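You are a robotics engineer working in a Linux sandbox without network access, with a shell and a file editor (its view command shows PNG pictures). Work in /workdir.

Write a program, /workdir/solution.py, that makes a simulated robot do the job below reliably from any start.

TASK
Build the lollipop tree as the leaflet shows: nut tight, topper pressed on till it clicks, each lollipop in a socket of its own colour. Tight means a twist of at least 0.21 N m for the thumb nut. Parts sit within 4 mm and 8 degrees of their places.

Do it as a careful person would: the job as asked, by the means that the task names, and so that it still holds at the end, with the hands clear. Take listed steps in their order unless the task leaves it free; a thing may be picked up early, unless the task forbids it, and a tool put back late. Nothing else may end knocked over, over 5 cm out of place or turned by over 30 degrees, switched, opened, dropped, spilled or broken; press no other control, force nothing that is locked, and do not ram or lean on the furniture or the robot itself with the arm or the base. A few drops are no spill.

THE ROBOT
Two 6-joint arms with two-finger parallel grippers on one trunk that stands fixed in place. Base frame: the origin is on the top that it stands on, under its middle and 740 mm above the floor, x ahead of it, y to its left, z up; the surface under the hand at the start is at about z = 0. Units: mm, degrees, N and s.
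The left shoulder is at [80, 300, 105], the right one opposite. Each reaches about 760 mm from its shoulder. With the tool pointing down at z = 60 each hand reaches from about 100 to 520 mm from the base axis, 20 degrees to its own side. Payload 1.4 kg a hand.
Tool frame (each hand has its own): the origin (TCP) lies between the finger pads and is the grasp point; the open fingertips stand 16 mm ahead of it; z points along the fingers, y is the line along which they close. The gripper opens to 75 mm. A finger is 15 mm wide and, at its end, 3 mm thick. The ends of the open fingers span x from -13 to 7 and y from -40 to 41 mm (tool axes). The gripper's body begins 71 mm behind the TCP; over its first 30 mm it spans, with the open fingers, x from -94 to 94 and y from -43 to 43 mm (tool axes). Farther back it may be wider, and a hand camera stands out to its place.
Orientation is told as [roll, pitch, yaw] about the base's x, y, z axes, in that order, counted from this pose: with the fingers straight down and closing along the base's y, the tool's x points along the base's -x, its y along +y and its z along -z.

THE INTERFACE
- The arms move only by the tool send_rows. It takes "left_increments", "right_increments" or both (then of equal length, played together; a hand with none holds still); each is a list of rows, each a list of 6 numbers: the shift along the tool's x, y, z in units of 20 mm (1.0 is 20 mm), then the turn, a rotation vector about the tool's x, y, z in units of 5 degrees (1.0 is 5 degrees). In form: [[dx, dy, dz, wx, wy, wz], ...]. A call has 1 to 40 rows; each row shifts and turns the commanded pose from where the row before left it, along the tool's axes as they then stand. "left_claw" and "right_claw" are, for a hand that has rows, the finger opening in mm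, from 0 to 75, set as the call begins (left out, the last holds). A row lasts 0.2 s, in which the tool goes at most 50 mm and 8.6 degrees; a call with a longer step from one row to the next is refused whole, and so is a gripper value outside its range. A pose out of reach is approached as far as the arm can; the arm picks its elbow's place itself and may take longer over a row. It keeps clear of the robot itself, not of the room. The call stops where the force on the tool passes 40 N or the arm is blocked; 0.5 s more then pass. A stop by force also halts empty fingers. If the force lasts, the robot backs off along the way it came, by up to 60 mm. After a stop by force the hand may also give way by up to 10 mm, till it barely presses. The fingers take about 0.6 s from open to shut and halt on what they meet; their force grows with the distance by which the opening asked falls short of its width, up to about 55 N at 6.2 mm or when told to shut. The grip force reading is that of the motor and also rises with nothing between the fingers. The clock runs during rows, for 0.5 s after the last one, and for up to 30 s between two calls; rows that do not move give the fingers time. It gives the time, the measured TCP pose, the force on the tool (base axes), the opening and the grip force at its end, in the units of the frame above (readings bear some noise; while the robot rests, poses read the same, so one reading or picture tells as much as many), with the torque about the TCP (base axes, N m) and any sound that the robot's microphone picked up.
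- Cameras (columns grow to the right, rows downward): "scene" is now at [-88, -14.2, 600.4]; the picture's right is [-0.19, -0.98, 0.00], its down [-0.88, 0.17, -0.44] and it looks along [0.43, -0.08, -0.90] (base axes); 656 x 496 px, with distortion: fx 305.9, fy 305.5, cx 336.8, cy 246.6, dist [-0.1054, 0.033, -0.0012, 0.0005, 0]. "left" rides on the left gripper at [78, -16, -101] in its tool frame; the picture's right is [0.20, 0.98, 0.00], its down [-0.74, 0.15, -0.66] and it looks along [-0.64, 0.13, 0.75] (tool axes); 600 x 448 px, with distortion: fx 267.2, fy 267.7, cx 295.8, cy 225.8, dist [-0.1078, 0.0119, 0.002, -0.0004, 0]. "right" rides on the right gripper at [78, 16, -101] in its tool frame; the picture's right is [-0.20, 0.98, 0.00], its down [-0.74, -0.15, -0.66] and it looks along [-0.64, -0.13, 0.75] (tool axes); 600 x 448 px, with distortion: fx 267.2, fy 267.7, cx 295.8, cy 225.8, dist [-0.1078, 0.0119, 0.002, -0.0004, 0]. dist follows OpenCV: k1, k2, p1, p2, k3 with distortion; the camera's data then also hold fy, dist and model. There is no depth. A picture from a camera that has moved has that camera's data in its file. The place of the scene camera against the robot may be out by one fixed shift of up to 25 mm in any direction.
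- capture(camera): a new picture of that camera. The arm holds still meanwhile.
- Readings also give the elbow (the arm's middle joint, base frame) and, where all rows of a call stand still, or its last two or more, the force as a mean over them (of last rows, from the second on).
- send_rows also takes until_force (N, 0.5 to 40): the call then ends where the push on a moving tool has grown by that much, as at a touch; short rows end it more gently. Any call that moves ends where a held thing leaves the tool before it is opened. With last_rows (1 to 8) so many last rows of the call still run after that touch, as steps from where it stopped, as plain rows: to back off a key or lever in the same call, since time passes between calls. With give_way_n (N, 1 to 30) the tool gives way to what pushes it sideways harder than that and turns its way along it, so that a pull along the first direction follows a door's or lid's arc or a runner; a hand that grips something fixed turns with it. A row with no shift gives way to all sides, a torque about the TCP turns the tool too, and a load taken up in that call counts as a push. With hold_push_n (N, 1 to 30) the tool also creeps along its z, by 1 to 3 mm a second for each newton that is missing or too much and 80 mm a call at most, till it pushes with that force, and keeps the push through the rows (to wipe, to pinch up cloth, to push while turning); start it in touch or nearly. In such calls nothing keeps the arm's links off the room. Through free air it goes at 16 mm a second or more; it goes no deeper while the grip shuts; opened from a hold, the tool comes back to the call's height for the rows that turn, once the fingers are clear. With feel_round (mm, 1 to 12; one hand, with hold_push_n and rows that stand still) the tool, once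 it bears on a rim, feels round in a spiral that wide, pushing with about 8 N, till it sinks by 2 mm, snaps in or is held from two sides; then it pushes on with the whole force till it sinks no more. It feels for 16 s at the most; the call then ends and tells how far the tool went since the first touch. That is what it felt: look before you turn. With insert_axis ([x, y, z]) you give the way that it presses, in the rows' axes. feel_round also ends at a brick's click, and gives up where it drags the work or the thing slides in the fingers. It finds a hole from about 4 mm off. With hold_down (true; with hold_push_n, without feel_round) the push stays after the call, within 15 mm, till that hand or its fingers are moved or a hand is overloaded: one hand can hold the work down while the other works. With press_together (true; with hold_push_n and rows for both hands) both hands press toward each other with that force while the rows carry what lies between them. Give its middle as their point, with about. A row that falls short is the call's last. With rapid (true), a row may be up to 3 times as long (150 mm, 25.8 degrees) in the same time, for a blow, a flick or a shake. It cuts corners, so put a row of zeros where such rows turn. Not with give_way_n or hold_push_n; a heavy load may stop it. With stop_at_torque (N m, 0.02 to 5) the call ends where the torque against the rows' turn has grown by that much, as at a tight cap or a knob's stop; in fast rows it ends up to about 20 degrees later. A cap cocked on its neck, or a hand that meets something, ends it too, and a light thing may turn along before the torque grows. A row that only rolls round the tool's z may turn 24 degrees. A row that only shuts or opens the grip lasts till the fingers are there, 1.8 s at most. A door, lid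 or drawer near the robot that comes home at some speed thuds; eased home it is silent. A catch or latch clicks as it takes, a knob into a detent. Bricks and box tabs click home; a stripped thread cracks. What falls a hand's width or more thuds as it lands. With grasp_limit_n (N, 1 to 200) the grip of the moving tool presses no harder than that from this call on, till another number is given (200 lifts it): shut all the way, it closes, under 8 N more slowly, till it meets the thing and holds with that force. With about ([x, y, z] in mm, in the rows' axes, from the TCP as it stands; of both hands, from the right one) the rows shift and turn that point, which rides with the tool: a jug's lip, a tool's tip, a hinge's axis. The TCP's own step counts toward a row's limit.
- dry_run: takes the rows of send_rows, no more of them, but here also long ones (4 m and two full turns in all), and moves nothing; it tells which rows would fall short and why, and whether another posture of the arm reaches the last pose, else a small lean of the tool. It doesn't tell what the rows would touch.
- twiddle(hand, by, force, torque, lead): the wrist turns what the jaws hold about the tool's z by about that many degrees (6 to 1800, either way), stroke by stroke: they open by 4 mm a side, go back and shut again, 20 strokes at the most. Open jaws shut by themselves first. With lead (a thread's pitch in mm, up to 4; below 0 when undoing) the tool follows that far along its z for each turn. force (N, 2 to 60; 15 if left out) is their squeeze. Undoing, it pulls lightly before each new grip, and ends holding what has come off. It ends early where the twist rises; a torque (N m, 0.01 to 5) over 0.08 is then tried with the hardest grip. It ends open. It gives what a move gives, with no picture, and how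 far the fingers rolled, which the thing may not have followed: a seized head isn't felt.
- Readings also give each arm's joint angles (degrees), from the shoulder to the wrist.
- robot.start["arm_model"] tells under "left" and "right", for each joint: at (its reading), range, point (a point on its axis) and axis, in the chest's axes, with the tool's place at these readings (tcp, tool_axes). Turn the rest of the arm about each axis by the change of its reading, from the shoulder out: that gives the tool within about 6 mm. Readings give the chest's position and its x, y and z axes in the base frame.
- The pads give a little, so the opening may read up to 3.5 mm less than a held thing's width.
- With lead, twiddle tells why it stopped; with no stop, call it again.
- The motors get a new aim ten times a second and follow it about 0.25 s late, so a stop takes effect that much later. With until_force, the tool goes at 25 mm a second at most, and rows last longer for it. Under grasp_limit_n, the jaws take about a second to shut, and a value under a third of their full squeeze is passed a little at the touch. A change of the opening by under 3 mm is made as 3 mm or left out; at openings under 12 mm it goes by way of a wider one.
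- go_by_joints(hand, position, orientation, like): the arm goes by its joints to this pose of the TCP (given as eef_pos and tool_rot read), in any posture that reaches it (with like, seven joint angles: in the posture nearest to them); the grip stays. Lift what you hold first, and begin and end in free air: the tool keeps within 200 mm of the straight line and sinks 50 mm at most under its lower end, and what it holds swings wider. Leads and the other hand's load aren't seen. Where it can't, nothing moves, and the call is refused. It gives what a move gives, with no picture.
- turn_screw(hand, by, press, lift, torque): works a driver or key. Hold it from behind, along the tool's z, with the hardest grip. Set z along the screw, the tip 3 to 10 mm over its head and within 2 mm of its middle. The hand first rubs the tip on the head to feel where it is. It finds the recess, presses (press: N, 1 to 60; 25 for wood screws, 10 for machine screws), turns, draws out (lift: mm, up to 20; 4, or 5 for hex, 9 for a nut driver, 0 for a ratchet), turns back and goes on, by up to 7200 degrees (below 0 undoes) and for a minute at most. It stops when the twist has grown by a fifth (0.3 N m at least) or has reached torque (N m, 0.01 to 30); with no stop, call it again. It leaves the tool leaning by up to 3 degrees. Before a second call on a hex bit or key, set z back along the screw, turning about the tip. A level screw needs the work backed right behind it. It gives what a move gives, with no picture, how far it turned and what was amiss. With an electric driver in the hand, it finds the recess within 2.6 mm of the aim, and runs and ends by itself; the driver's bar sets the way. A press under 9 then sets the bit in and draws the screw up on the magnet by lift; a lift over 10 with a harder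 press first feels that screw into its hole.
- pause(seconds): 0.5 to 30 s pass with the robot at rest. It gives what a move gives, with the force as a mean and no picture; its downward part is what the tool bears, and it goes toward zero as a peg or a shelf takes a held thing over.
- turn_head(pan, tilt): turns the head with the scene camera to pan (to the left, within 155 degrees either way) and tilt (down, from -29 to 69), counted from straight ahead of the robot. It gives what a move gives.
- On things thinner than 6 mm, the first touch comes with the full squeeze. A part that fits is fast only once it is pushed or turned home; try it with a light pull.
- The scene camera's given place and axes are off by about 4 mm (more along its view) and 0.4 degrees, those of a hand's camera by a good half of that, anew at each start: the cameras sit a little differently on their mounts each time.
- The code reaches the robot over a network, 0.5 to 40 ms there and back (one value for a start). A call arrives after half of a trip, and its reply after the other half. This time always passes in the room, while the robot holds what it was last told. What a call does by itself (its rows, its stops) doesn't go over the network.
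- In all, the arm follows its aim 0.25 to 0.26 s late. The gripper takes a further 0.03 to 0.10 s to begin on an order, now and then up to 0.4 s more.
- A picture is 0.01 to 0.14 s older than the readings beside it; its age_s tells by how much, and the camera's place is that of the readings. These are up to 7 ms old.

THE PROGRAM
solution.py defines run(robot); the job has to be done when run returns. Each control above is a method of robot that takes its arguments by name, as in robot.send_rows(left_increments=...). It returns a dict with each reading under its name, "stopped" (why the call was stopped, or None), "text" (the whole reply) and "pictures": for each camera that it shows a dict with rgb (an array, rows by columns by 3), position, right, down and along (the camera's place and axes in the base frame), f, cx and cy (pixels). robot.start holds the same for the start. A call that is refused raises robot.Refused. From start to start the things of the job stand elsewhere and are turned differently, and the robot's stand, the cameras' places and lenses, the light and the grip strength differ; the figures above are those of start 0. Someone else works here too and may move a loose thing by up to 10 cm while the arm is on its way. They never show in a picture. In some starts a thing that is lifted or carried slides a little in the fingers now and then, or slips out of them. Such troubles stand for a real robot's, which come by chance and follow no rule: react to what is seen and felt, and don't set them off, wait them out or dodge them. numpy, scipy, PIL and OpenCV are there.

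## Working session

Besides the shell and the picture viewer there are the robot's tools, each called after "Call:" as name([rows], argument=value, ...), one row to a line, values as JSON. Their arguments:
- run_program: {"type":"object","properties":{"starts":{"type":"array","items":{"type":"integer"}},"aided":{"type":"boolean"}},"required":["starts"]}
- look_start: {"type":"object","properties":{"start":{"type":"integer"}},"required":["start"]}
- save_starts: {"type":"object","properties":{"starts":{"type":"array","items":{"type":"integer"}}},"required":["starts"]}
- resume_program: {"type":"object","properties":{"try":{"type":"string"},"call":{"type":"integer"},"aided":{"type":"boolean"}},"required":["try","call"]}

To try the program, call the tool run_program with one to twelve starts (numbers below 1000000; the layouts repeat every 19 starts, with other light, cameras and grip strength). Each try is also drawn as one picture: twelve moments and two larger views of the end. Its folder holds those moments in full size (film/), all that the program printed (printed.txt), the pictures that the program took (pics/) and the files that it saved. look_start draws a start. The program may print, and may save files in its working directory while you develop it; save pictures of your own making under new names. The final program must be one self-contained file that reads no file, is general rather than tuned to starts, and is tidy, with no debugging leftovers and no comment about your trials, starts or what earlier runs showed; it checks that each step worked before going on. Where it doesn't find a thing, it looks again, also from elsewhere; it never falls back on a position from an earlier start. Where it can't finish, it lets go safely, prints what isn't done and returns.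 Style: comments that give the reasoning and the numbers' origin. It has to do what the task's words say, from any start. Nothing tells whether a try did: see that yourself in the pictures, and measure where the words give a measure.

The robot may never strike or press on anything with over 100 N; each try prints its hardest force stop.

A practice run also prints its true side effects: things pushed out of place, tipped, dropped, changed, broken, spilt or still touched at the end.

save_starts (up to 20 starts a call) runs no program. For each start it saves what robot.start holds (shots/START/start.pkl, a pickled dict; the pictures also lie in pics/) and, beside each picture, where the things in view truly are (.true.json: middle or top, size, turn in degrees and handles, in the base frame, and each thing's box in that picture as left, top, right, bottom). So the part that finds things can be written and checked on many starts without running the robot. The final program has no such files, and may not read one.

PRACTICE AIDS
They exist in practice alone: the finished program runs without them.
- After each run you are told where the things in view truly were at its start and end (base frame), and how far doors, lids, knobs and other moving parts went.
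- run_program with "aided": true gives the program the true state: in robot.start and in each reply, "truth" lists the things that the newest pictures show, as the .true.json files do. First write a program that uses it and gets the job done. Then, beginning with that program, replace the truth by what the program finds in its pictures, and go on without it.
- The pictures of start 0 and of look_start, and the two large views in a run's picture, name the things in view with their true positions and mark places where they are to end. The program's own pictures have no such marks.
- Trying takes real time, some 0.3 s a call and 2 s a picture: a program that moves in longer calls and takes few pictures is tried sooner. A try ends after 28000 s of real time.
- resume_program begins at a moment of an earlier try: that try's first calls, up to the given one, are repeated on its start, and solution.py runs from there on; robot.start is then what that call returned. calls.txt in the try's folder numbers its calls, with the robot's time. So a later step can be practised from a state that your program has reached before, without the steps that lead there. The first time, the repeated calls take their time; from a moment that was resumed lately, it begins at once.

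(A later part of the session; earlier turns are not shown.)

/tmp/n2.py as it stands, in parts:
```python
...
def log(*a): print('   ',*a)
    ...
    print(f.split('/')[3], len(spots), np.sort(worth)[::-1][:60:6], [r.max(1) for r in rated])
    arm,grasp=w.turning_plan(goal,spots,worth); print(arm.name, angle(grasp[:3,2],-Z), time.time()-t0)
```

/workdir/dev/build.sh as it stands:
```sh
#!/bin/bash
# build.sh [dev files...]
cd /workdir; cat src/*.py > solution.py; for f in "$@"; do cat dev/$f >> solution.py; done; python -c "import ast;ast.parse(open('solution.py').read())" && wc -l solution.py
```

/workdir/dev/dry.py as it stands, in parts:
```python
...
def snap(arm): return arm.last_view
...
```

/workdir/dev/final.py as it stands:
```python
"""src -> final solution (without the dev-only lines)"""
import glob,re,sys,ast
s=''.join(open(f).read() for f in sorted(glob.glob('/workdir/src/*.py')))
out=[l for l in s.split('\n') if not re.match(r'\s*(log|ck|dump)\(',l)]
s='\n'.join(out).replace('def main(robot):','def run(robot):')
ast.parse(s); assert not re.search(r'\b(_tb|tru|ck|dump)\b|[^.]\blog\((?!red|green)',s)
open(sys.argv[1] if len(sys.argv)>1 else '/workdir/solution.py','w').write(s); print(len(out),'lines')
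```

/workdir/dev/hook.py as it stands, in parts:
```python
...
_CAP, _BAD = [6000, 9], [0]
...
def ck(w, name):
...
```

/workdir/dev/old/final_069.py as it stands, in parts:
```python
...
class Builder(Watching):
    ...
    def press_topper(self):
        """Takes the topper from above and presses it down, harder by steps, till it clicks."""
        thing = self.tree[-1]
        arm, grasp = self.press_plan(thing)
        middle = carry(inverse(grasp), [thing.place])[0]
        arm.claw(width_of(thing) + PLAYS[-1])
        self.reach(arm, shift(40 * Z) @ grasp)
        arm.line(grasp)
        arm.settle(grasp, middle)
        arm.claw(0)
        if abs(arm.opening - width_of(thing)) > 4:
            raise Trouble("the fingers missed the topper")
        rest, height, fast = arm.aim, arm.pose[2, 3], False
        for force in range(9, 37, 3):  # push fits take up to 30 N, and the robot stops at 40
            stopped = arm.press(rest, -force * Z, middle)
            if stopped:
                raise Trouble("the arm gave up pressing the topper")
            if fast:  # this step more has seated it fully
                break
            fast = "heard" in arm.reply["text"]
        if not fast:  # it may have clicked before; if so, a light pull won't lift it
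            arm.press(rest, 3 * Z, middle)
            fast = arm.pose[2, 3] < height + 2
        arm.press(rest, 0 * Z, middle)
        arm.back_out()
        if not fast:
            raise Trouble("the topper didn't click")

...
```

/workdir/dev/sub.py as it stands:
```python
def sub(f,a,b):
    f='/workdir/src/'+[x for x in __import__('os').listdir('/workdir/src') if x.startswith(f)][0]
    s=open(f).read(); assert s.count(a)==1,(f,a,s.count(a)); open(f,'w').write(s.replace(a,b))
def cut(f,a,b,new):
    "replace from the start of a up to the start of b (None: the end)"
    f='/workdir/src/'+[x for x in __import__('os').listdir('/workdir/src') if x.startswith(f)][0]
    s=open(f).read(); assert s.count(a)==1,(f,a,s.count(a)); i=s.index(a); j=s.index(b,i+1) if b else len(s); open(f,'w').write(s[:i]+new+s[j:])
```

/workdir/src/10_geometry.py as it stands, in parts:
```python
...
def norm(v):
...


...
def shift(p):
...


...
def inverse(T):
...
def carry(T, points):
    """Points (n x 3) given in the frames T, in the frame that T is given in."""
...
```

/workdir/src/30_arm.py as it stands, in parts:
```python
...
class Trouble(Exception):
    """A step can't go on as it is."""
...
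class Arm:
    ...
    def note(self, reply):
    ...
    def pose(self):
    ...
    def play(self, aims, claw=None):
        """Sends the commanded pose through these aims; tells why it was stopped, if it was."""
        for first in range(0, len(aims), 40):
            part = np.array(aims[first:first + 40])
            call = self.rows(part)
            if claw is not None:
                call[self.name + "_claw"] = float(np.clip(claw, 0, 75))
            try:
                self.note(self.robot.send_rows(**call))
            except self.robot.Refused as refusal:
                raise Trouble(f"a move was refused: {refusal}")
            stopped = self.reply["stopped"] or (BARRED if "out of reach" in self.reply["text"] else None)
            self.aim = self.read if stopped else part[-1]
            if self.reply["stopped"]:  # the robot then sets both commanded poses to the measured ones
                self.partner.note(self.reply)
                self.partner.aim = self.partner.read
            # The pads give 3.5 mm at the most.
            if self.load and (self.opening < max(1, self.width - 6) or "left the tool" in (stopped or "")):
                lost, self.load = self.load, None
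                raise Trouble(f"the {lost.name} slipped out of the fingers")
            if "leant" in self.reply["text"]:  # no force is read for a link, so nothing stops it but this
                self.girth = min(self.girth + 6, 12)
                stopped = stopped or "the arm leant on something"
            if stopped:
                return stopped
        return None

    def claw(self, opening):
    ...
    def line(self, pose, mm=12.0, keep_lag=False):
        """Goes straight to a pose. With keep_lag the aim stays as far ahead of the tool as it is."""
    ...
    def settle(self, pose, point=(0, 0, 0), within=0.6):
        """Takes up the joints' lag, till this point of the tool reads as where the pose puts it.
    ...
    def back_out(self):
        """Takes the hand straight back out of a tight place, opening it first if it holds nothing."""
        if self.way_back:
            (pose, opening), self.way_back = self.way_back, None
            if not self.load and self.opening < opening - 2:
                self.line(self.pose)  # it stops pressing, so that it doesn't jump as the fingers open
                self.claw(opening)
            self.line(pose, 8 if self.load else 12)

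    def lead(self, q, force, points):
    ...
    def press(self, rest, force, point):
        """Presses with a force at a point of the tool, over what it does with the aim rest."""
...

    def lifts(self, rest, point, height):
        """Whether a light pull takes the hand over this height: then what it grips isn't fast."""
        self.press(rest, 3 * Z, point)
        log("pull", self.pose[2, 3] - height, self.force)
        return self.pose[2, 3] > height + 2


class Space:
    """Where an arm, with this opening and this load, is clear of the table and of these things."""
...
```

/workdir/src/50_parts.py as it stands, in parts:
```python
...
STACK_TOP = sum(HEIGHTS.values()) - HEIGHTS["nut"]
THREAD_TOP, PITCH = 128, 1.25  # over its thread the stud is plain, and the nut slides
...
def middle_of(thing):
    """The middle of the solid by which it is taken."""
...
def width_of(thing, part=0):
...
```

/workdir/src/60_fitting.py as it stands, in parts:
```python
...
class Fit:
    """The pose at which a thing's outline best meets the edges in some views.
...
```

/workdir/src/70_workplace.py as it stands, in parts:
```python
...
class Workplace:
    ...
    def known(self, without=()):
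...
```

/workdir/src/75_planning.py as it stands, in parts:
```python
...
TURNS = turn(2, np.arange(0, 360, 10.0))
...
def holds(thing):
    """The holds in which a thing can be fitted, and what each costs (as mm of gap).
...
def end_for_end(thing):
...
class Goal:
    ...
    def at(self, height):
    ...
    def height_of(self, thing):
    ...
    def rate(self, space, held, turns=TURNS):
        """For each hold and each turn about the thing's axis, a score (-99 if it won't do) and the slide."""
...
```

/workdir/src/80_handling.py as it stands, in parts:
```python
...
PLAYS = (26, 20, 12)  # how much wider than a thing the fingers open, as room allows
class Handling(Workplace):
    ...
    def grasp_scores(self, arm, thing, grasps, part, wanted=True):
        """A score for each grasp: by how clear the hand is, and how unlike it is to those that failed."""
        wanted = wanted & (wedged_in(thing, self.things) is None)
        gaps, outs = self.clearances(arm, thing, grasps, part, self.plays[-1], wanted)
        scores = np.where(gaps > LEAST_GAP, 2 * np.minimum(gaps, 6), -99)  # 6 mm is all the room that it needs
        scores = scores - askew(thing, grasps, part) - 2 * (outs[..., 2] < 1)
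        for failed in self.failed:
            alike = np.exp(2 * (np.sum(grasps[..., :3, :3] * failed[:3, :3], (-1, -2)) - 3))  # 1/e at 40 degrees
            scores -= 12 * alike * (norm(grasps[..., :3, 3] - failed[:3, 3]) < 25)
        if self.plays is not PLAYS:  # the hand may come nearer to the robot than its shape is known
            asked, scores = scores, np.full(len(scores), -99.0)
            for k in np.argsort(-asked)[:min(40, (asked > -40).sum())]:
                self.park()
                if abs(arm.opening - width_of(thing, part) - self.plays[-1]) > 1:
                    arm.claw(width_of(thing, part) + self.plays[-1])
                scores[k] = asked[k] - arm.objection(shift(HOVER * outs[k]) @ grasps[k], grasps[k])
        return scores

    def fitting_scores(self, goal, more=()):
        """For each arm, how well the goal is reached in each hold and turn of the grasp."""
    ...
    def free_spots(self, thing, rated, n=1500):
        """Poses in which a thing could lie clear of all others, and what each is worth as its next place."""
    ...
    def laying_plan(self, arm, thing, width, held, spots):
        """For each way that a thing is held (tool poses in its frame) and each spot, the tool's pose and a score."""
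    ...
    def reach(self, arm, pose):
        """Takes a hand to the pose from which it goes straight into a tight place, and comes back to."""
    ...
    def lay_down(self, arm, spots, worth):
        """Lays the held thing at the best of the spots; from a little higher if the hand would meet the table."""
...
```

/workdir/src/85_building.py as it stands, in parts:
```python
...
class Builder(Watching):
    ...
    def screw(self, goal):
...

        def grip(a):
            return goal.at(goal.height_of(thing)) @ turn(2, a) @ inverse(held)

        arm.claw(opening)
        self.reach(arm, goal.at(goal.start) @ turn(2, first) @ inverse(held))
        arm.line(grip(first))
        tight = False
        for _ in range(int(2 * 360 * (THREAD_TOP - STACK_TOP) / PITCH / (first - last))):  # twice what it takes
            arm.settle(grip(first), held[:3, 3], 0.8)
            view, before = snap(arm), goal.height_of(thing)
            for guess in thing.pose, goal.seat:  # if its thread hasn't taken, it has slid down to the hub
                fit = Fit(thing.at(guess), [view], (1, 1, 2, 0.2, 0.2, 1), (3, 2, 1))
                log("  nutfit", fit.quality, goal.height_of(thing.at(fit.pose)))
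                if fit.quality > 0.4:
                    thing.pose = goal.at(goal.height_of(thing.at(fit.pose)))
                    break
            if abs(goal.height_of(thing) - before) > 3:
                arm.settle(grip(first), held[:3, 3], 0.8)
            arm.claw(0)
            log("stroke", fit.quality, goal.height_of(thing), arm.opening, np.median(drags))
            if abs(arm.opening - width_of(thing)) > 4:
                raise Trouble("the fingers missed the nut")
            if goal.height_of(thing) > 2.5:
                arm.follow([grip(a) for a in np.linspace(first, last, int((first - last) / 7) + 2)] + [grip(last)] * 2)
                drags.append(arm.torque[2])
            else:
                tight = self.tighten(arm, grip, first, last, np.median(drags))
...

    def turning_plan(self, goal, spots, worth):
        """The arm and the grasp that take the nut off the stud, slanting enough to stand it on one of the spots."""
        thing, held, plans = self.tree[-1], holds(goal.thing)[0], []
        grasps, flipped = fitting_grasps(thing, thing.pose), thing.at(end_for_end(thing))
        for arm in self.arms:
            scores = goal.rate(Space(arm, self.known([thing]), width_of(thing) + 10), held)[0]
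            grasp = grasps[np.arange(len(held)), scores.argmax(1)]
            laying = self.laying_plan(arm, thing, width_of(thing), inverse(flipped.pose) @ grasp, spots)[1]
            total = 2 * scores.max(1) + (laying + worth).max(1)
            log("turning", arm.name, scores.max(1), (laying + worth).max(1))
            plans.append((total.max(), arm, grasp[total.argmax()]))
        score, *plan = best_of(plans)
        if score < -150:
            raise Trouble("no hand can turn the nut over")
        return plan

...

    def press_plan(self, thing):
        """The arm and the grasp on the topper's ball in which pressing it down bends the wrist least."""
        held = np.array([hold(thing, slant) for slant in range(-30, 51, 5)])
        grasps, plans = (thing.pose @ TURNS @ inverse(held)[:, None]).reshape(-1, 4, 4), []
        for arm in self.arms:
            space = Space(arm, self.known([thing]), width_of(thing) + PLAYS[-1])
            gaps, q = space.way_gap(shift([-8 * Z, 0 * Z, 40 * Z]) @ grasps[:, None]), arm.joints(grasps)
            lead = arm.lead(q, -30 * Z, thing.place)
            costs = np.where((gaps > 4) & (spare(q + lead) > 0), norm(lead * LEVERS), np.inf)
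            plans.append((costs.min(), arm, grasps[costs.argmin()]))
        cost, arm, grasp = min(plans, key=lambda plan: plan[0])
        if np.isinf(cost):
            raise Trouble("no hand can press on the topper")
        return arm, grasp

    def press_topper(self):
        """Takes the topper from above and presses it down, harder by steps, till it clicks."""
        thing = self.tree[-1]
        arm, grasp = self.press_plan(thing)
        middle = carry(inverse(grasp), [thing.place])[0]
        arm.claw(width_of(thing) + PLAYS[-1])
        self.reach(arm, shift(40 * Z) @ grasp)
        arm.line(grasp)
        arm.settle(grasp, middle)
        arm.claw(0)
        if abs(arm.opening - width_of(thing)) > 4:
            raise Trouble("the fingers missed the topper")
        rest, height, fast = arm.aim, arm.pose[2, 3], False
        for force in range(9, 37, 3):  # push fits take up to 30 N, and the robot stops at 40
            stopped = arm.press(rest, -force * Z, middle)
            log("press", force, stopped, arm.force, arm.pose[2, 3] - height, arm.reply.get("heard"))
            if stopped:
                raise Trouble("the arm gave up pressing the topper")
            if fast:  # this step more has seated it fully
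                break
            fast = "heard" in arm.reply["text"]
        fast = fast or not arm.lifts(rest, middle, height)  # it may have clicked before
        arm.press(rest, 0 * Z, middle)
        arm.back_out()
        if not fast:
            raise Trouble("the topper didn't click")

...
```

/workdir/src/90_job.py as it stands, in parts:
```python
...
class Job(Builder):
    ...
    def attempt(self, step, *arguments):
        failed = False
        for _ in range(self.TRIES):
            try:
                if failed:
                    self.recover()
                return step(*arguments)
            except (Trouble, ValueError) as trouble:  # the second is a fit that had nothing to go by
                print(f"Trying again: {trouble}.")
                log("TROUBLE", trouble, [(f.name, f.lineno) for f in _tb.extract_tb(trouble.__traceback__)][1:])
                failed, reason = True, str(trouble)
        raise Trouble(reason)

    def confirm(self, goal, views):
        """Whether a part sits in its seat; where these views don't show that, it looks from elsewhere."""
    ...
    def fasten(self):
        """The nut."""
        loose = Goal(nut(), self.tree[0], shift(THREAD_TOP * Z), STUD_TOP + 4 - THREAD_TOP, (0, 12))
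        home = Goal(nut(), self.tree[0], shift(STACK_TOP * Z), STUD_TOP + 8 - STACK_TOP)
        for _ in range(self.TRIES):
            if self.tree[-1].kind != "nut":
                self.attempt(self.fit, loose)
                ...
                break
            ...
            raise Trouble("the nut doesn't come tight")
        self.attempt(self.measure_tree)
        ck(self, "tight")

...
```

View /tmp/m.png

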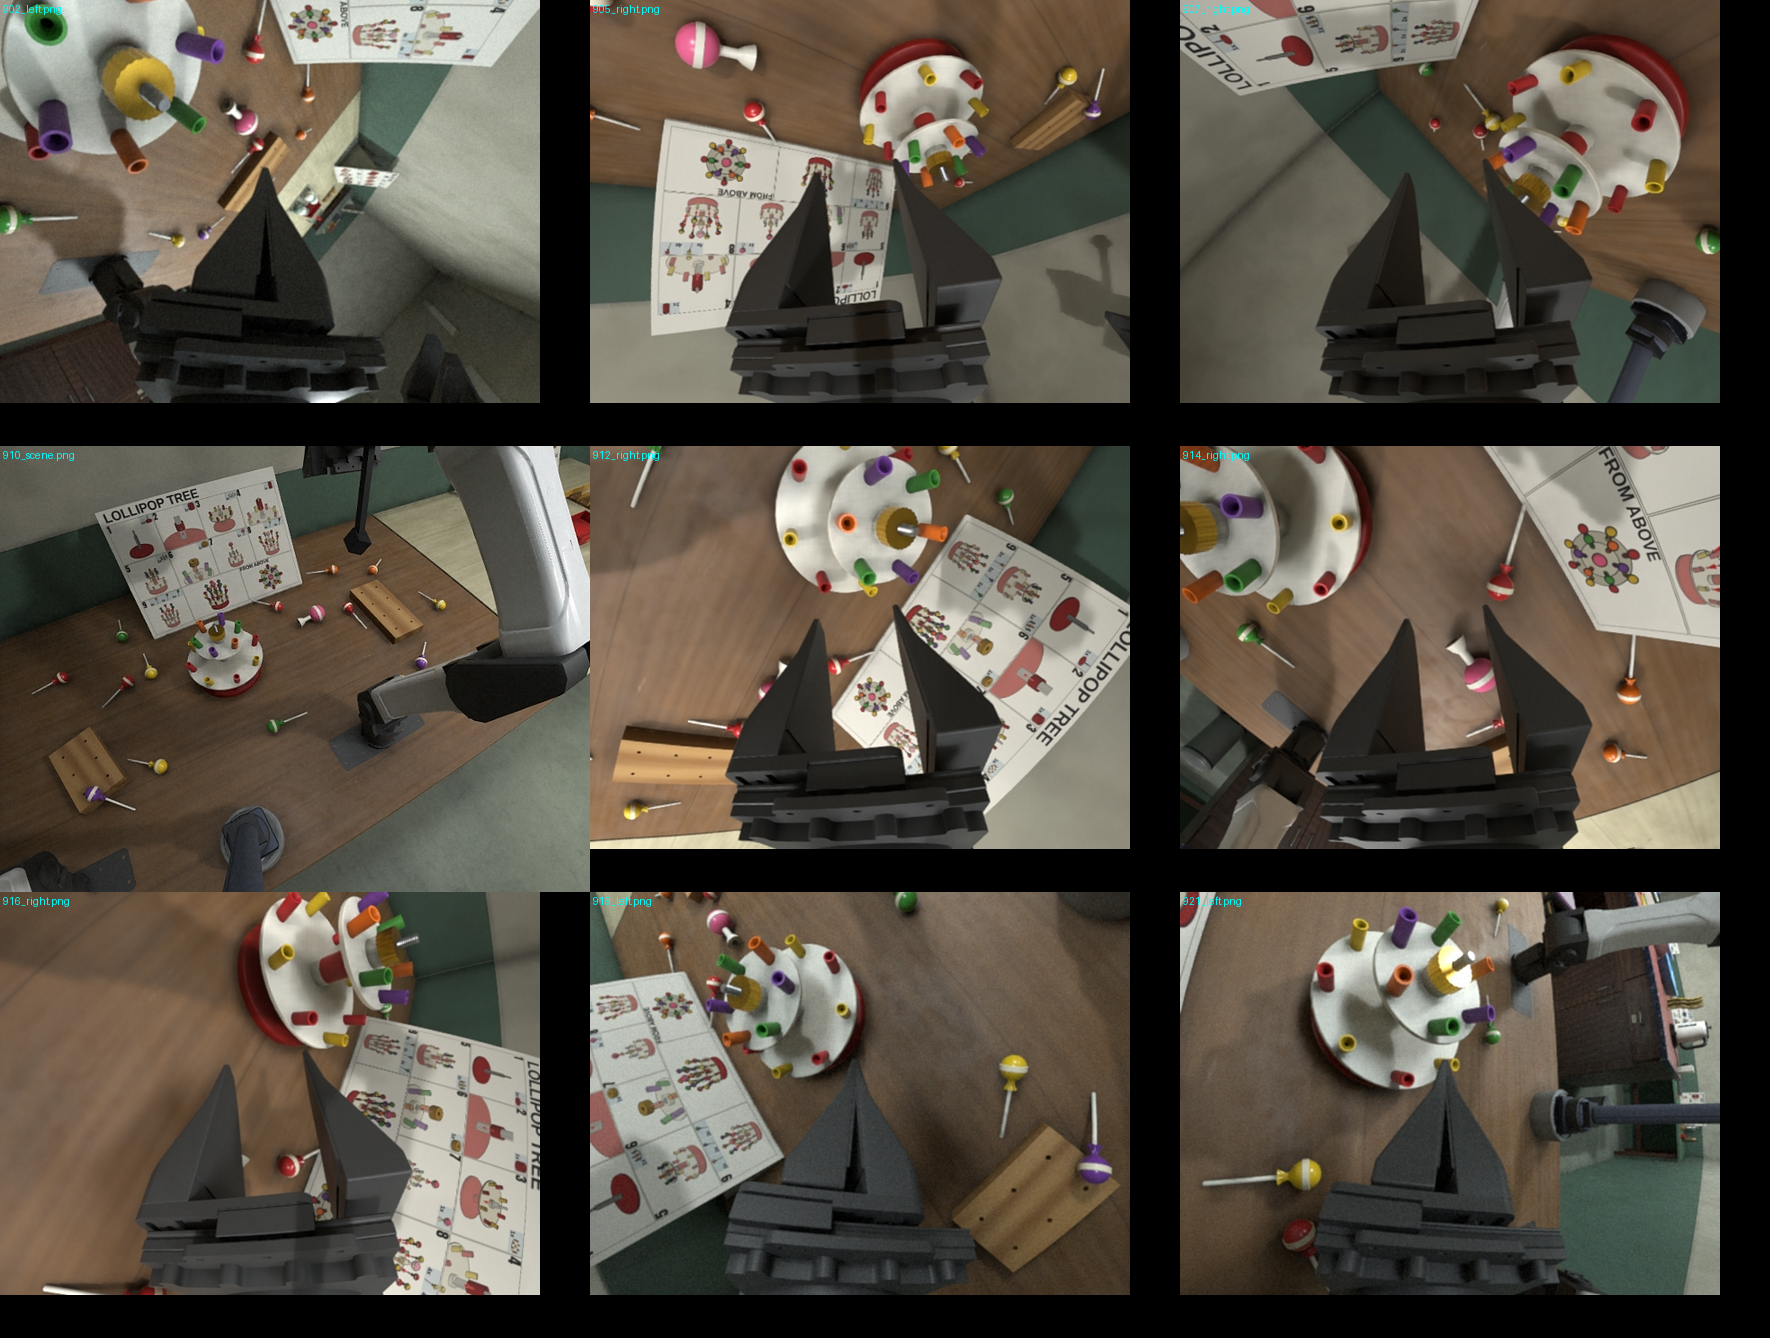

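```bash
cd /workdir && cat > /tmp/ed.py <<'E'
exec(open('/workdir/dev/sub.py').read())
sub('30','''
    def lifts(self, rest, point, height):
        """Whether a light pull takes the hand over this height: then what it grips isn't fast."""
        self.press(rest, 3 * Z, point)
        log("pull", self.pose[2, 3] - height, self.force)
        return self.pose[2, 3] > height + 2
''','')
sub('85','''        fast = fast or not arm.lifts(rest, middle, height)  # it may have clicked before
''','''        if not fast:  # it may have clicked before; if so, a light pull won't lift it
            arm.press(rest, 3 * Z, middle)
            fast = arm.pose[2, 3] < height + 2
''')
sub('30','''            self.line(pose, 8 if self.load else 12)
''','''            load = self.load
            try:
                self.line(pose, 8 if load else 12)
            finally:
                if load and not self.load:  # having lost it, the fingers may have shut on something else
                    self.way_back = pose, opening
''')
sub('85','''range(int(2 * 360 * (THREAD_TOP - STACK_TOP) / PITCH / (first - last))):  # twice what it takes''','''range(int(3 * 360 * (THREAD_TOP - STACK_TOP) / PITCH / (first - last))):  # thrice what it takes''')
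sub('85','''            view, before = snap(arm), goal.height_of(thing)
            for guess in thing.pose, goal.seat:  # if its thread hasn't taken, it has slid down to the hub
''','''            view, expected = snap(arm), goal.height_of(thing)
            for guess in thing.pose, goal.seat:
''')
sub('85','''            if abs(goal.height_of(thing) - before) > 3:
                arm.settle(grip(first), held[:3, 3], 0.8)
''','''            if goal.height_of(thing) < expected - 4.5:  # it has slid past the 7 mm of thread, which hasn't taken
                break
''')
cut('85','    def turning_plan(','    def press_plan(','''    def turning_plan(self, arm, goal, spots, worth):
        """The grasp that takes the nut off the stud, slanting enough to stand it on one of the spots."""
        thing = self.tree[-1]
        held = holds(thing)[0] @ shift(3 * Z)  # beside the narrower hub the tips can go deeper than on the table
        scores = goal.rate(Space(arm, self.known([thing]), width_of(thing) + 14), held)[0]
        turns = (scores + 0.1 * ndimage.gaussian_filter1d(np.maximum(scores, 0), 2, mode="wrap")).argmax(1)
        grasps = goal.seat @ TURNS[turns] @ inverse(held)
        laying = self.laying_plan(arm, thing, width_of(thing), inverse(end_for_end(thing)) @ grasps, spots)[1]
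        total = 2 * scores.max(1) + (laying + worth).max(1)
        log("turning", arm.name, scores.max(1), (laying + worth).max(1))
        if total.max() < -150:
            raise Trouble("the hand has no room to turn the nut over")
        return grasps[total.argmax()]

    def turn_over(self, goal):
        """Takes the nut off, if it isn't fast, and stands it on its rim, to be taken anew with its other face up.

        Its faces look alike, but its thread takes one way only, and a fall may have turned it over.
        """
        thing = self.tree[-1]
        arm, flipped = min(self.arms, key=lambda arm: norm(arm.foot - thing.place)), thing.at(end_for_end(thing))
        spots, worth = self.free_spots(flipped, self.fitting_scores(goal))
        grasp = self.turning_plan(arm, goal, spots, worth)
        arm.claw(width_of(thing) + 14)
        self.reach(arm, shift((goal.start + 8) * Z) @ grasp)
        fit = Fit(thing, [snap(arm)], (2, 2, 1, 0.2, 0.2, 1), (4, 2, 1))
        log("nut seen", fit.quality, fit.pose[:3, 3] - thing.place)
        seen = shift((fit.pose[:3, 3] - thing.place) * (fit.quality > 0.4))
        arm.line(seen @ grasp)
        arm.settle(seen @ grasp, carry(inverse(grasp), [middle_of(thing)])[0])
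        arm.claw(0)
        if abs(arm.opening - width_of(thing)) > 4:
            raise Trouble("the fingers missed the nut")
        start, arm.width = arm.pose, width_of(thing)
        arm.load = flipped.at(inverse(start) @ seen @ flipped.pose)
        arm.line(shift(10 * Z) @ start, 3)  # on a nut that is fast, the soft arm pulls with a few newtons and stays
        log("pull", (arm.pose - start)[:3, 3], arm.force, arm.opening)
        if arm.pose[2, 3] < start[2, 3] + 5:
            arm.load = None
        arm.back_out()
        if arm.load:
            self.tree.pop()
            self.lay_down(arm, spots, worth)

''')
cut('90','        for _ in range(self.TRIES):\n            if self.tree[-1].kind != "nut"','        self.attempt(self.measure_tree)\n        ck(self, "tight")','''
        def take_off():
            if self.tree[-1].kind == "nut" and self.confirm(loose, []) is False:  # a failed try took it off
                self.tree.pop()
            if self.tree[-1].kind == "nut":
                self.turn_over(home)

        for _ in range(self.TRIES):
            if self.tree[-1].kind != "nut":
                self.attempt(self.fit, loose)
            if self.attempt(self.screw, home):
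                break
            print("The nut's thread doesn't take; turning it over.")
            self.attempt(take_off)
        else:
            raise Trouble("the nut doesn't come tight")
''')
E
python /tmp/ed.py && sed -i 's/arm,grasp=w.turning_plan(goal,spots,worth)/arm=min(w.arms,key=lambda a:norm(a.foot-thing.place)); grasp=w.turning_plan(arm,goal,spots,worth)/' /tmp/n2.py && python /tmp/n2.py | grep -v ^0 ; cat > dev/e22.py <<'E'
def experiment(robot, w):
    for a in w.arms:
        a.note(robot.start); a.aim = a.read; a.way_back = None; a.load = None
    _CAP[:] = 600, 0
    old, n = log, [0]
    def spy(*a):
        old(*a); n[0] += a[0] == "stroke"
        if n[0] == 3: raise KeyboardInterrupt
    globals()["log"] = spy
    w.fasten()
E
dev/build.sh hook.py e22.py
```

```text
    turning right [18. 17. 17. 17. 14. 12. 12. 17. 17. 11. 10.] [-985. -985. -985. -985. -985. -985.   11.   12. -985.   20.   21.]
right 52.00000000000001 2.6294362545013428
    turning left [18. 17. 17. 15. 14. 12. 12. 17. 17. 11. 10.] [-985. -985. -985. -985. -985. -985.  -62.   25. -985.   13.   20.]
left 52.000000000000014 2.3950982093811035
    turning right [18. 17. 17. 15. 14. 12. 12. 17. 17. 11. 10.] [-985. -985. -985. -985. -985. -985.   11.   26. -985.   20.   21.]
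right 52.000000000000014 2.264615774154663
    turning right [18. 17. 17. 17. 14. 12. 12. 17. 17. 11. 10.] [-985. -985. -985. -985. -985. -985.   11.   18. -985.   21.   21.]
right 52.00000000000001 2.4517974853515625
    turning right [18. 17. 17. 16. 14. 12. 12. 17. 17. 11. 10.] [-984. -984. -984. -984. -984. -984.   -3.   21. -984.   21.   24.]
right 52.000000000000014 2.3032431602478027
    turning left [18. 17. 17. 17. 14. 12. 12. 17. 17. 11. 10.] [-984. -984. -984. -984. -984. -984.    5.   26. -984.    7.   26.]
left 52.00000000000001 2.4294593334198
    turning right [18. 17. 17. 15. 14. 12. 12. 17. 17. 11. 10.] [-985. -985. -985. -985. -985. -985.  -57.   21. -985.   20.   21.]
right 52.00000000000001 2.348688840866089
3009 solution.py
```

Call:
resume_program(try="069_start49", call=216)

```text
start 49: the program ran to its end; ended at 528 s after 39 calls; force stops 0; side effects: none; picture: runs/075_start49/film.png
truly, at the start (base frame, mm): short sleeve middle [390.0, -58.0, 11.0], turned 7.0 degrees; long sleeve middle [481.0, -52.0, 23.0], turned 132.0 degrees; large tier middle [258.0, 0.0, 15.0], turned 1.0 degrees; small tier middle [297.0, -347.0, 15.0], turned -87.0 degrees; red lollipop middle [514.0, 291.0, 9.0], turned 0.0 degrees; yellow lollipop middle [297.0, -656.0, 9.0], turned -85.0 degrees; red lollipop middle [345.0, -439.0, 9.0], turned 95.0 degrees; yellow lollipop middle [453.0, 68.0, 9.0], turned -86.0 degrees; red lollipop middle [492.0, -260.0, 13.0], turned -51.0 degrees; red lollipop middle [412.0, 148.0, 9.0], turned 24.0 degrees; yellow lollipop middle [220.0, 129.0, 9.0], turned -40.0 degrees; green lollipop middle [170.0, -153.0, 9.0], turned 179.0 degrees; purple lollipop middle [175.0, 200.0, 23.0],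 turned 129.0 degrees; orange lollipop middle [486.0, -612.0, 9.0], turned -147.0 degrees; green lollipop middle [602.0, 106.0, 9.0], turned -90.0 degrees; purple lollipop middle [166.0, -510.0, 9.0], turned -143.0 degrees
truly, at the end (base frame, mm): long sleeve middle [312.0, -175.0, 83.0], turned 179.0 degrees; large tier middle [312.0, -175.0, 59.0], turned 88.0 degrees; small tier middle [312.0, -175.0, 120.0], turned 89.0 degrees; red lollipop middle [514.0, 291.0, 9.0], turned 0.0 degrees; yellow lollipop middle [297.0, -656.0, 9.0], turned -85.0 degrees; red lollipop middle [345.0, -439.0, 9.0], turned 95.0 degrees; yellow lollipop middle [453.0, 68.0, 9.0], turned -86.0 degrees; red lollipop middle [492.0, -259.0, 11.0], turned -50.0 degrees; red lollipop middle [412.0, 148.0, 9.0], turned 24.0 degrees; yellow lollipop middle [220.0, 129.0, 9.0], turned -40.0 degrees; green lollipop middle [170.0, -153.0, 9.0], turned 179.0 degrees; purple lollipop middle [175.0, 200.0, 23.0], turned 129.0 degrees; orange lollipop middle [486.0, -612.0, 9.0], turned -147.0 degrees; green lollipop middle [602.0, 106.0, 9.0], turned -90.0 degrees; purple lollipop middle [166.0, -510.0, 9.0], turned -143.0 degrees; orange lollipop middle [539.0, -457.0, 9.0], turned -28.0 degrees
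The nut's thread doesn't take; turning it over.
solution.py", line 2347, in fetch
    plan = self.best_grasp(things, rated)
  File "solution.py", line 2089, in best_grasp
    scores = self.grasp_scores(arm, thing, grasps, BODY, fitting > -40) + fitting
             ~~~~~~~~~~~~~~~~~^^^^^^^^^^^^^^^^^^^^^^^^^^^^^^^^^^^^^^^^^
  File "solution.py", line 2067, in grasp_scores
    scores[k] = asked[k] - arm.objection(shift(HOVER * outs[k]) @ grasps[k], grasps[k])
                ~~~~~^^^
IndexError: index 18 is out of bounds for axis 0 with size 1
```

```bash
cd /workdir; d=$(ls -d runs/07* | tail -1); echo $d; grep -v "  twist" $d/log.txt | cut -c1-170
```

```text
runs/075_start49
213 screw 16 right 150.0
218   nutfit 0.23 5.64
218   nutfit 0.86 -0.06
229 sits nut 191 0.71 [-0.3 -0.6 -7.7  0.2  0.   0.8]
229 turning right [17.5 17.5 17.5 15.3 14.3 12.5 11.8 17.  17.5 11.  10. ] [-984.5 -984.5 -984.5 -984.5 -984.5 -984.5   10.8   21.4 -984.5   20.6   21.4]
232 nut seen 0.61 [ 1.4  0.1 -0.6]
239 pull [-0.9  0.4  6.1] [ 0.5 -0.2 -1.5] 30.2
250 laid [212.4  52.2  15.9] 0.5
```

```bash
cd /workdir && python - <<'E'
exec(open('/workdir/dev/sub.py').read())
sub('80','if self.plays is not PLAYS:','if self.plays != PLAYS:')
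sub('85','arm.line(shift(10 * Z) @ start, 3)','arm.line(shift(12 * Z) @ start, 3)')
E
dev/build.sh hook.py e22.py
```

```text
3009 solution.py
```

Call:
resume_program(try="069_start49", call=216)

```text
start 49: the program ran to its end; ended at 609 s after 84 calls; force stops 0; side effects: lt nut is still touched; picture: runs/076_start49/film.png
truly, at the start (base frame, mm): short sleeve middle [390.0, -58.0, 11.0], turned 7.0 degrees; long sleeve middle [481.0, -52.0, 23.0], turned 132.0 degrees; large tier middle [258.0, 0.0, 15.0], turned 1.0 degrees; small tier middle [297.0, -347.0, 15.0], turned -87.0 degrees; red lollipop middle [514.0, 291.0, 9.0], turned 0.0 degrees; yellow lollipop middle [297.0, -656.0, 9.0], turned -85.0 degrees; red lollipop middle [345.0, -439.0, 9.0], turned 95.0 degrees; yellow lollipop middle [453.0, 68.0, 9.0], turned -86.0 degrees; red lollipop middle [492.0, -260.0, 13.0], turned -51.0 degrees; red lollipop middle [412.0, 148.0, 9.0], turned 24.0 degrees; yellow lollipop middle [220.0, 129.0, 9.0], turned -40.0 degrees; green lollipop middle [170.0, -153.0, 9.0], turned 179.0 degrees; purple lollipop middle [175.0, 200.0, 23.0], turned 129.0 degrees; orange lollipop middle [486.0, -612.0, 9.0], turned -147.0 degrees; green lollipop middle [602.0, 106.0, 9.0], turned -90.0 degrees; purple lollipop middle [166.0, -510.0, 9.0], turned -143.0 degrees
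truly, at the end (base frame, mm): long sleeve middle [312.0, -175.0, 83.0], turned 179.0 degrees; large tier middle [312.0, -175.0, 59.0], turned 88.0 degrees; small tier middle [312.0, -175.0, 120.0], turned 89.0 degrees; red lollipop middle [514.0, 291.0, 9.0], turned 0.0 degrees; yellow lollipop middle [297.0, -656.0, 9.0], turned -85.0 degrees; red lollipop middle [345.0, -439.0, 9.0], turned 95.0 degrees; yellow lollipop middle [453.0, 68.0, 9.0], turned -86.0 degrees; red lollipop middle [492.0, -259.0, 11.0], turned -50.0 degrees; red lollipop middle [412.0, 148.0, 9.0], turned 24.0 degrees; yellow lollipop middle [220.0, 129.0, 9.0], turned -40.0 degrees; green lollipop middle [170.0, -153.0, 9.0], turned 179.0 degrees; purple lollipop middle [175.0, 200.0, 23.0], turned 129.0 degrees; orange lollipop middle [486.0, -612.0, 9.0], turned -147.0 degrees; green lollipop middle [602.0, 106.0, 9.0], turned -90.0 degrees; purple lollipop middle [166.0, -510.0, 9.0], turned -143.0 degrees; orange lollipop middle [539.0, -457.0, 9.0], turned -28.0 degrees
The nut's thread doesn't take; turning it over.
dev cap
```

```bash
cd /workdir; d=$(ls -d runs/07* | tail -1); echo $d; grep -v "  twist" $d/log.txt | cut -c1-170
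```

```text
runs/076_start49
213 screw 16 right 150.0
218   nutfit 0.26 4.85
218   nutfit 0.88 -0.35
229 sits nut 191 0.7 [-0.2 -0.5 -7.7  0.1 -0.2 -2. ]
229 turning right [17.5 17.5 17.5 15.3 14.3 12.5 11.8 17.  17.5 11.  10. ] [-984.5 -984.5 -984.5 -984.5 -984.5 -984.5   10.8   21.4 -984.5   20.6   21.4]
232 nut seen 0.61 [ 1.3 -0.  -0.2]
238 pull [-1.2 -0.1  9.1] [ 0.   0.1 -1.6] 30.0
246 laid [212.   51.9  15.9] 0.5
249 seen nut 0.87 [-1.2 -0.6 -0.5]
255 shut True 0 [0. 0. 1.] 29.7 [ 1.5 -0.7  1.6 -0.1 -0.  -0.4] [ 0.2 -0.1  0.1]
256 bring nut right 15.89 0.0 138.02
261 held 0.97 [-1.3 -0.1  1.3] [-0.2 -1.2 -0.6] 29.7
261 guide 273 0.81 [ 1.9  0.  -0.3]
266 lower 13.48 0 [ 0.4 -1.   1.9 -0.5 -0.2  0.4] [-1.2  0.6 -1.2]
267 lower 0.0 0 [ 0.1 -1.2  2.  -0.5 -0.2  0.3] [-0.2  0.5 -0.1]
271 sits nut 61 1.0 [-0.2 -1.2  0.1  0.5 -0.5  0.3]
271 ck_271_nut.pkl clock 556 real 181
271 screw 16 right 150.0
280   nutfit 0.78 7.25
281 stroke 0.78 7.25 31.1 0.05
289   nutfit 0.82 6.63
290 stroke 0.82 6.63 31.8 0.03
296   nutfit 0.82 6.09
297 stroke 0.82 6.09 30.8 0.01
```

```bash
cd /workdir; rm -f dev/resume.txt; ls runs | tail -4; [ -d dev/old/src_077 ] || cp -r src dev/old/src_077; python dev/final.py && python dev/lint.py solution.py; diff dev/old/final_069.py solution.py; grep -n -i "start [0-9]\|trial\|debug\|truth\|open(" solution.py
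```

```text
073_start49
074_start49
075_start49
076_start49
2909 lines
unused def run
attr only stored []
long lines Counter()
595c595,600
<             self.line(pose, 8 if self.load else 12)
---
>             load = self.load
>             try:
>                 self.line(pose, 8 if load else 12)
>             finally:
>                 if load and not self.load:  # having lost it, the fingers may have shut on something else
>                     self.way_back = pose, opening
1881c1886
<     """The thing's pose, with a round one's x turned downward; a ring also end for end."""
---
>     """The thing's pose, with a round one's x turned downward; a sleeve also end for end."""
1885c1890
<     return np.array([pose, end_for_end(thing.at(pose))] if thing.kind in RINGS else [pose])
---
>     return np.array([pose, end_for_end(thing.at(pose))] if "sleeve" in thing.kind else [pose])
2056c2061
<         if self.plays is not PLAYS:  # the hand may come nearer to the robot than its shape is known
---
>         if self.plays != PLAYS:  # the hand may come nearer to the robot than its shape is known
2092c2097,2098
<         lying = laid_flat(thing.at(turn(1, 90 * (thing.kind in STALKED))))
---
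>         on_side = thing.kind in STALKED or (thing.kind == "nut" and thing.axis[2] < -0.7)  # halfway to right way up
>         lying = laid_flat(thing.at(turn(1, 90 * on_side)))
2117c2123
<         if thing.kind in STALKED:  # it may lie on any side: the one that keeps the hand off the table and upright
---
>         if spots[0, 2, 2] < 0.7:  # it may lie on any side: the one that keeps the hand off the table and upright
2204c2210
<         if thing.kind in RINGS and load.axis[2] > 0:
---
>         if "sleeve" in thing.kind and load.axis[2] > 0:
2452c2458,2459
<         return bool(belief(thing, fit) > 0.3 and -7 < goal.height_of(thing.at(fit.pose)) < 4)
---
>         lowest = -7 - (THREAD_TOP - STACK_TOP) * (thing.kind == "nut")  # it may slide past its thread
>         return bool(belief(thing, fit) > 0.3 and lowest < goal.height_of(thing.at(fit.pose)) < 4)
2594c2601
<         """Runs the nut down its thread, stroke by stroke, and tightens it."""
---
>         """Runs the nut down its thread, stroke by stroke, and tightens it; tells whether it came tight."""
2605c2612,2613
<         for _ in range(int(3 * 360 * (THREAD_TOP - goal.seat[2, 3]) / PITCH / (first - last))):  # thrice what it takes
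---
>         tight = False
>         for _ in range(int(3 * 360 * (THREAD_TOP - STACK_TOP) / PITCH / (first - last))):  # thrice what it takes
2607,2609c2615,2622
<             fit = Fit(thing, [snap(arm)], (1, 1, 2, 0.2, 0.2, 1), (3, 2, 1))
<             if fit.quality > 0.4:
<                 thing.pose = goal.at(goal.height_of(thing.at(fit.pose)))
---
>             view, expected = snap(arm), goal.height_of(thing)
>             for guess in thing.pose, goal.seat:
>                 fit = Fit(thing.at(guess), [view], (1, 1, 2, 0.2, 0.2, 1), (3, 2, 1))
>                 if fit.quality > 0.4:
>                     thing.pose = goal.at(goal.height_of(thing.at(fit.pose)))
>                     break
>             if goal.height_of(thing) < expected - 4.5:  # it has slid past the 7 mm of thread, which hasn't taken
>                 break
2613d2625
<             tight = False
2622a2635
>             thing.pose = goal.at(0 if tight else max(0, goal.height_of(thing) - PITCH * (first - last) / 360))
2624,2628c2637,2680
<                 arm.back_out()
<                 thing.pose = goal.seat
<                 return
<             thing.pose = goal.at(max(0, goal.height_of(thing) - PITCH * (first - last) / 360))
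<         raise Trouble("the nut doesn't come tight")
---
>                 break
>         arm.back_out()
>         return tight
> 
>     def turning_plan(self, arm, goal, spots, worth):
>         """The grasp that takes the nut off the stud, slanting enough to stand it on one of the spots."""
>         thing = self.tree[-1]
>         held = holds(thing)[0] @ shift(3 * Z)  # beside the narrower hub the tips can go deeper than on the table
>         scores = goal.rate(Space(arm, self.known([thing]), width_of(thing) + 14), held)[0]
>         turns = (scores + 0.1 * ndimage.gaussian_filter1d(np.maximum(scores, 0), 2, mode="wrap")).argmax(1)
>         grasps = goal.seat @ TURNS[turns] @ inverse(held)
>         laying = self.laying_plan(arm, thing, width_of(thing), inverse(end_for_end(thing)) @ grasps, spots)[1]
>         total = 2 * scores.max(1) + (laying + worth).max(1)
>         if total.max() < -150:
>             raise Trouble("the hand has no room to turn the nut over")
>         return grasps[total.argmax()]
> 
>     def turn_over(self, goal):
>         """Takes the nut off, if it isn't fast, and stands it on its rim, to be taken anew with its other face up.
> 
>         Its faces look alike, but its thread takes one way only, and a fall may have turned it over.
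>         """
>         thing = self.tree[-1]
>         arm, flipped = min(self.arms, key=lambda arm: norm(arm.foot - thing.place)), thing.at(end_for_end(thing))
>         spots, worth = self.free_spots(flipped, self.fitting_scores(goal))
>         grasp = self.turning_plan(arm, goal, spots, worth)
>         arm.claw(width_of(thing) + 14)
>         self.reach(arm, shift((goal.start + 8) * Z) @ grasp)
>         fit = Fit(thing, [snap(arm)], (2, 2, 1, 0.2, 0.2, 1), (4, 2, 1))
>         seen = shift((fit.pose[:3, 3] - thing.place) * (fit.quality > 0.4))
>         arm.line(seen @ grasp)
>         arm.settle(seen @ grasp, carry(inverse(grasp), [middle_of(thing)])[0])
>         arm.claw(0)
>         if abs(arm.opening - width_of(thing)) > 4:
>             raise Trouble("the fingers missed the nut")
>         start, arm.width = arm.pose, width_of(thing)
>         arm.load = flipped.at(inverse(start) @ seen @ flipped.pose)
>         arm.line(shift(12 * Z) @ start, 3)  # on a nut that is fast, the soft arm pulls with a few newtons and stays
>         if arm.pose[2, 3] < start[2, 3] + 5:
>             arm.load = None
>         arm.back_out()
>         if arm.load:
>             self.tree.pop()
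>             self.lay_down(arm, spots, worth)
2759,2760c2811,2828
<         self.attempt(self.fit, Goal(nut(), self.tree[0], shift(THREAD_TOP * Z), STUD_TOP + 4 - THREAD_TOP, (0, 12)))
<         self.attempt(self.screw, Goal(nut(), self.tree[0], shift(STACK_TOP * Z), STUD_TOP + 8 - STACK_TOP))
---
>         loose = Goal(nut(), self.tree[0], shift(THREAD_TOP * Z), STUD_TOP + 4 - THREAD_TOP, (0, 12))
>         home = Goal(nut(), self.tree[0], shift(STACK_TOP * Z), STUD_TOP + 8 - STACK_TOP)
> 
>         def take_off():
>             if self.tree[-1].kind == "nut" and self.confirm(loose, []) is False:  # a failed try took it off
>                 self.tree.pop()
>             if self.tree[-1].kind == "nut":
>                 self.turn_over(home)
> 
>         for _ in range(self.TRIES):
>             if self.tree[-1].kind != "nut":
>                 self.attempt(self.fit, loose)
>             if self.attempt(self.screw, home):
>                 break
>             print("The nut's thread doesn't take; turning it over.")
>             self.attempt(take_off)
>         else:
>             raise Trouble("the nut doesn't come tight")
425:        """Takes the truth less what is given: for the joints, the camera's pose, the foot's place and lean."""
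```

```bash
cd /workdir && python - <<'E'
import glob
worst=[];q=[]
for f in glob.glob('runs/06[01]_*/log.txt')+glob.glob('runs/05*/log.txt')+glob.glob('runs/071*/log.txt'):
    e=7.0; w=0; n=0
    for l in open(f):
        p=l.split()
        if len(p)>3 and p[1]=='stroke':
            h=float(p[3]); w=min(w,h-e); e=max(0,h-0.52); q.append(float(p[2])); n+=1
    if n: worst.append(round(w,1))
print(len(worst),'tries; worst drop below expected:',sorted(worst)[:6],'lowest fit quality:',sorted(q)[:8],'of',len(q))
E
(timeout 130 python dev/dry.py 3 2>&1 | tail -4 | cut -c1-250) & (timeout 130 python dev/dry.py 11 2>&1 | tail -4 | cut -c1-250); wait; grep -n "^def run" solution.py
```

```text
23 tries; worst drop below expected: [-2.4, -1.6, -1.3, -1.3, -1.3, -1.1] lowest fit quality: [0.61, 0.62, 0.63, 0.64, 0.65, 0.71, 0.71, 0.71] of 361
layout 11 []
  cpu 25 clock 698
layout 3 ['yellow lollipop']
   yellow lollipop FAIL search['fetch', 'search'] []  0
  cpu 53 clock 751
2902:def run(robot):
```

```bash
cd /workdir && grep -n "layout\|def search\|search" dev/dry.py | cut -c1-260; python dev/final.py /tmp/final.py && cmp /tmp/final.py solution.py && echo same; cp solution.py dev/old/final_077.py
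```

```text
1:"""whole plan on a surveyed layout, with a kinematic robot and perfect sight"""
24:    w.plays=PLAYS; w.__dict__.setdefault('searched',None); w.__dict__.setdefault('failed',[]); w.pries_left=0; w.room=trunk([a.foot for a in w.arms],12)+[t for t in w.room if t.kind!='trunk']; R=Fake(w)
30:    def search(near=None): raise Trouble('search')
31:    w.search=search
60:    run=SURVEYS[k]; w=ck_load(sorted(glob.glob(f'/workdir/runs/{run}/ck_*_survey.pkl'))[0]); R=ready(w); t0=time.time(); print('layout',k,[t.name for t in w.missing()],flush=True)
2909 lines
same
```

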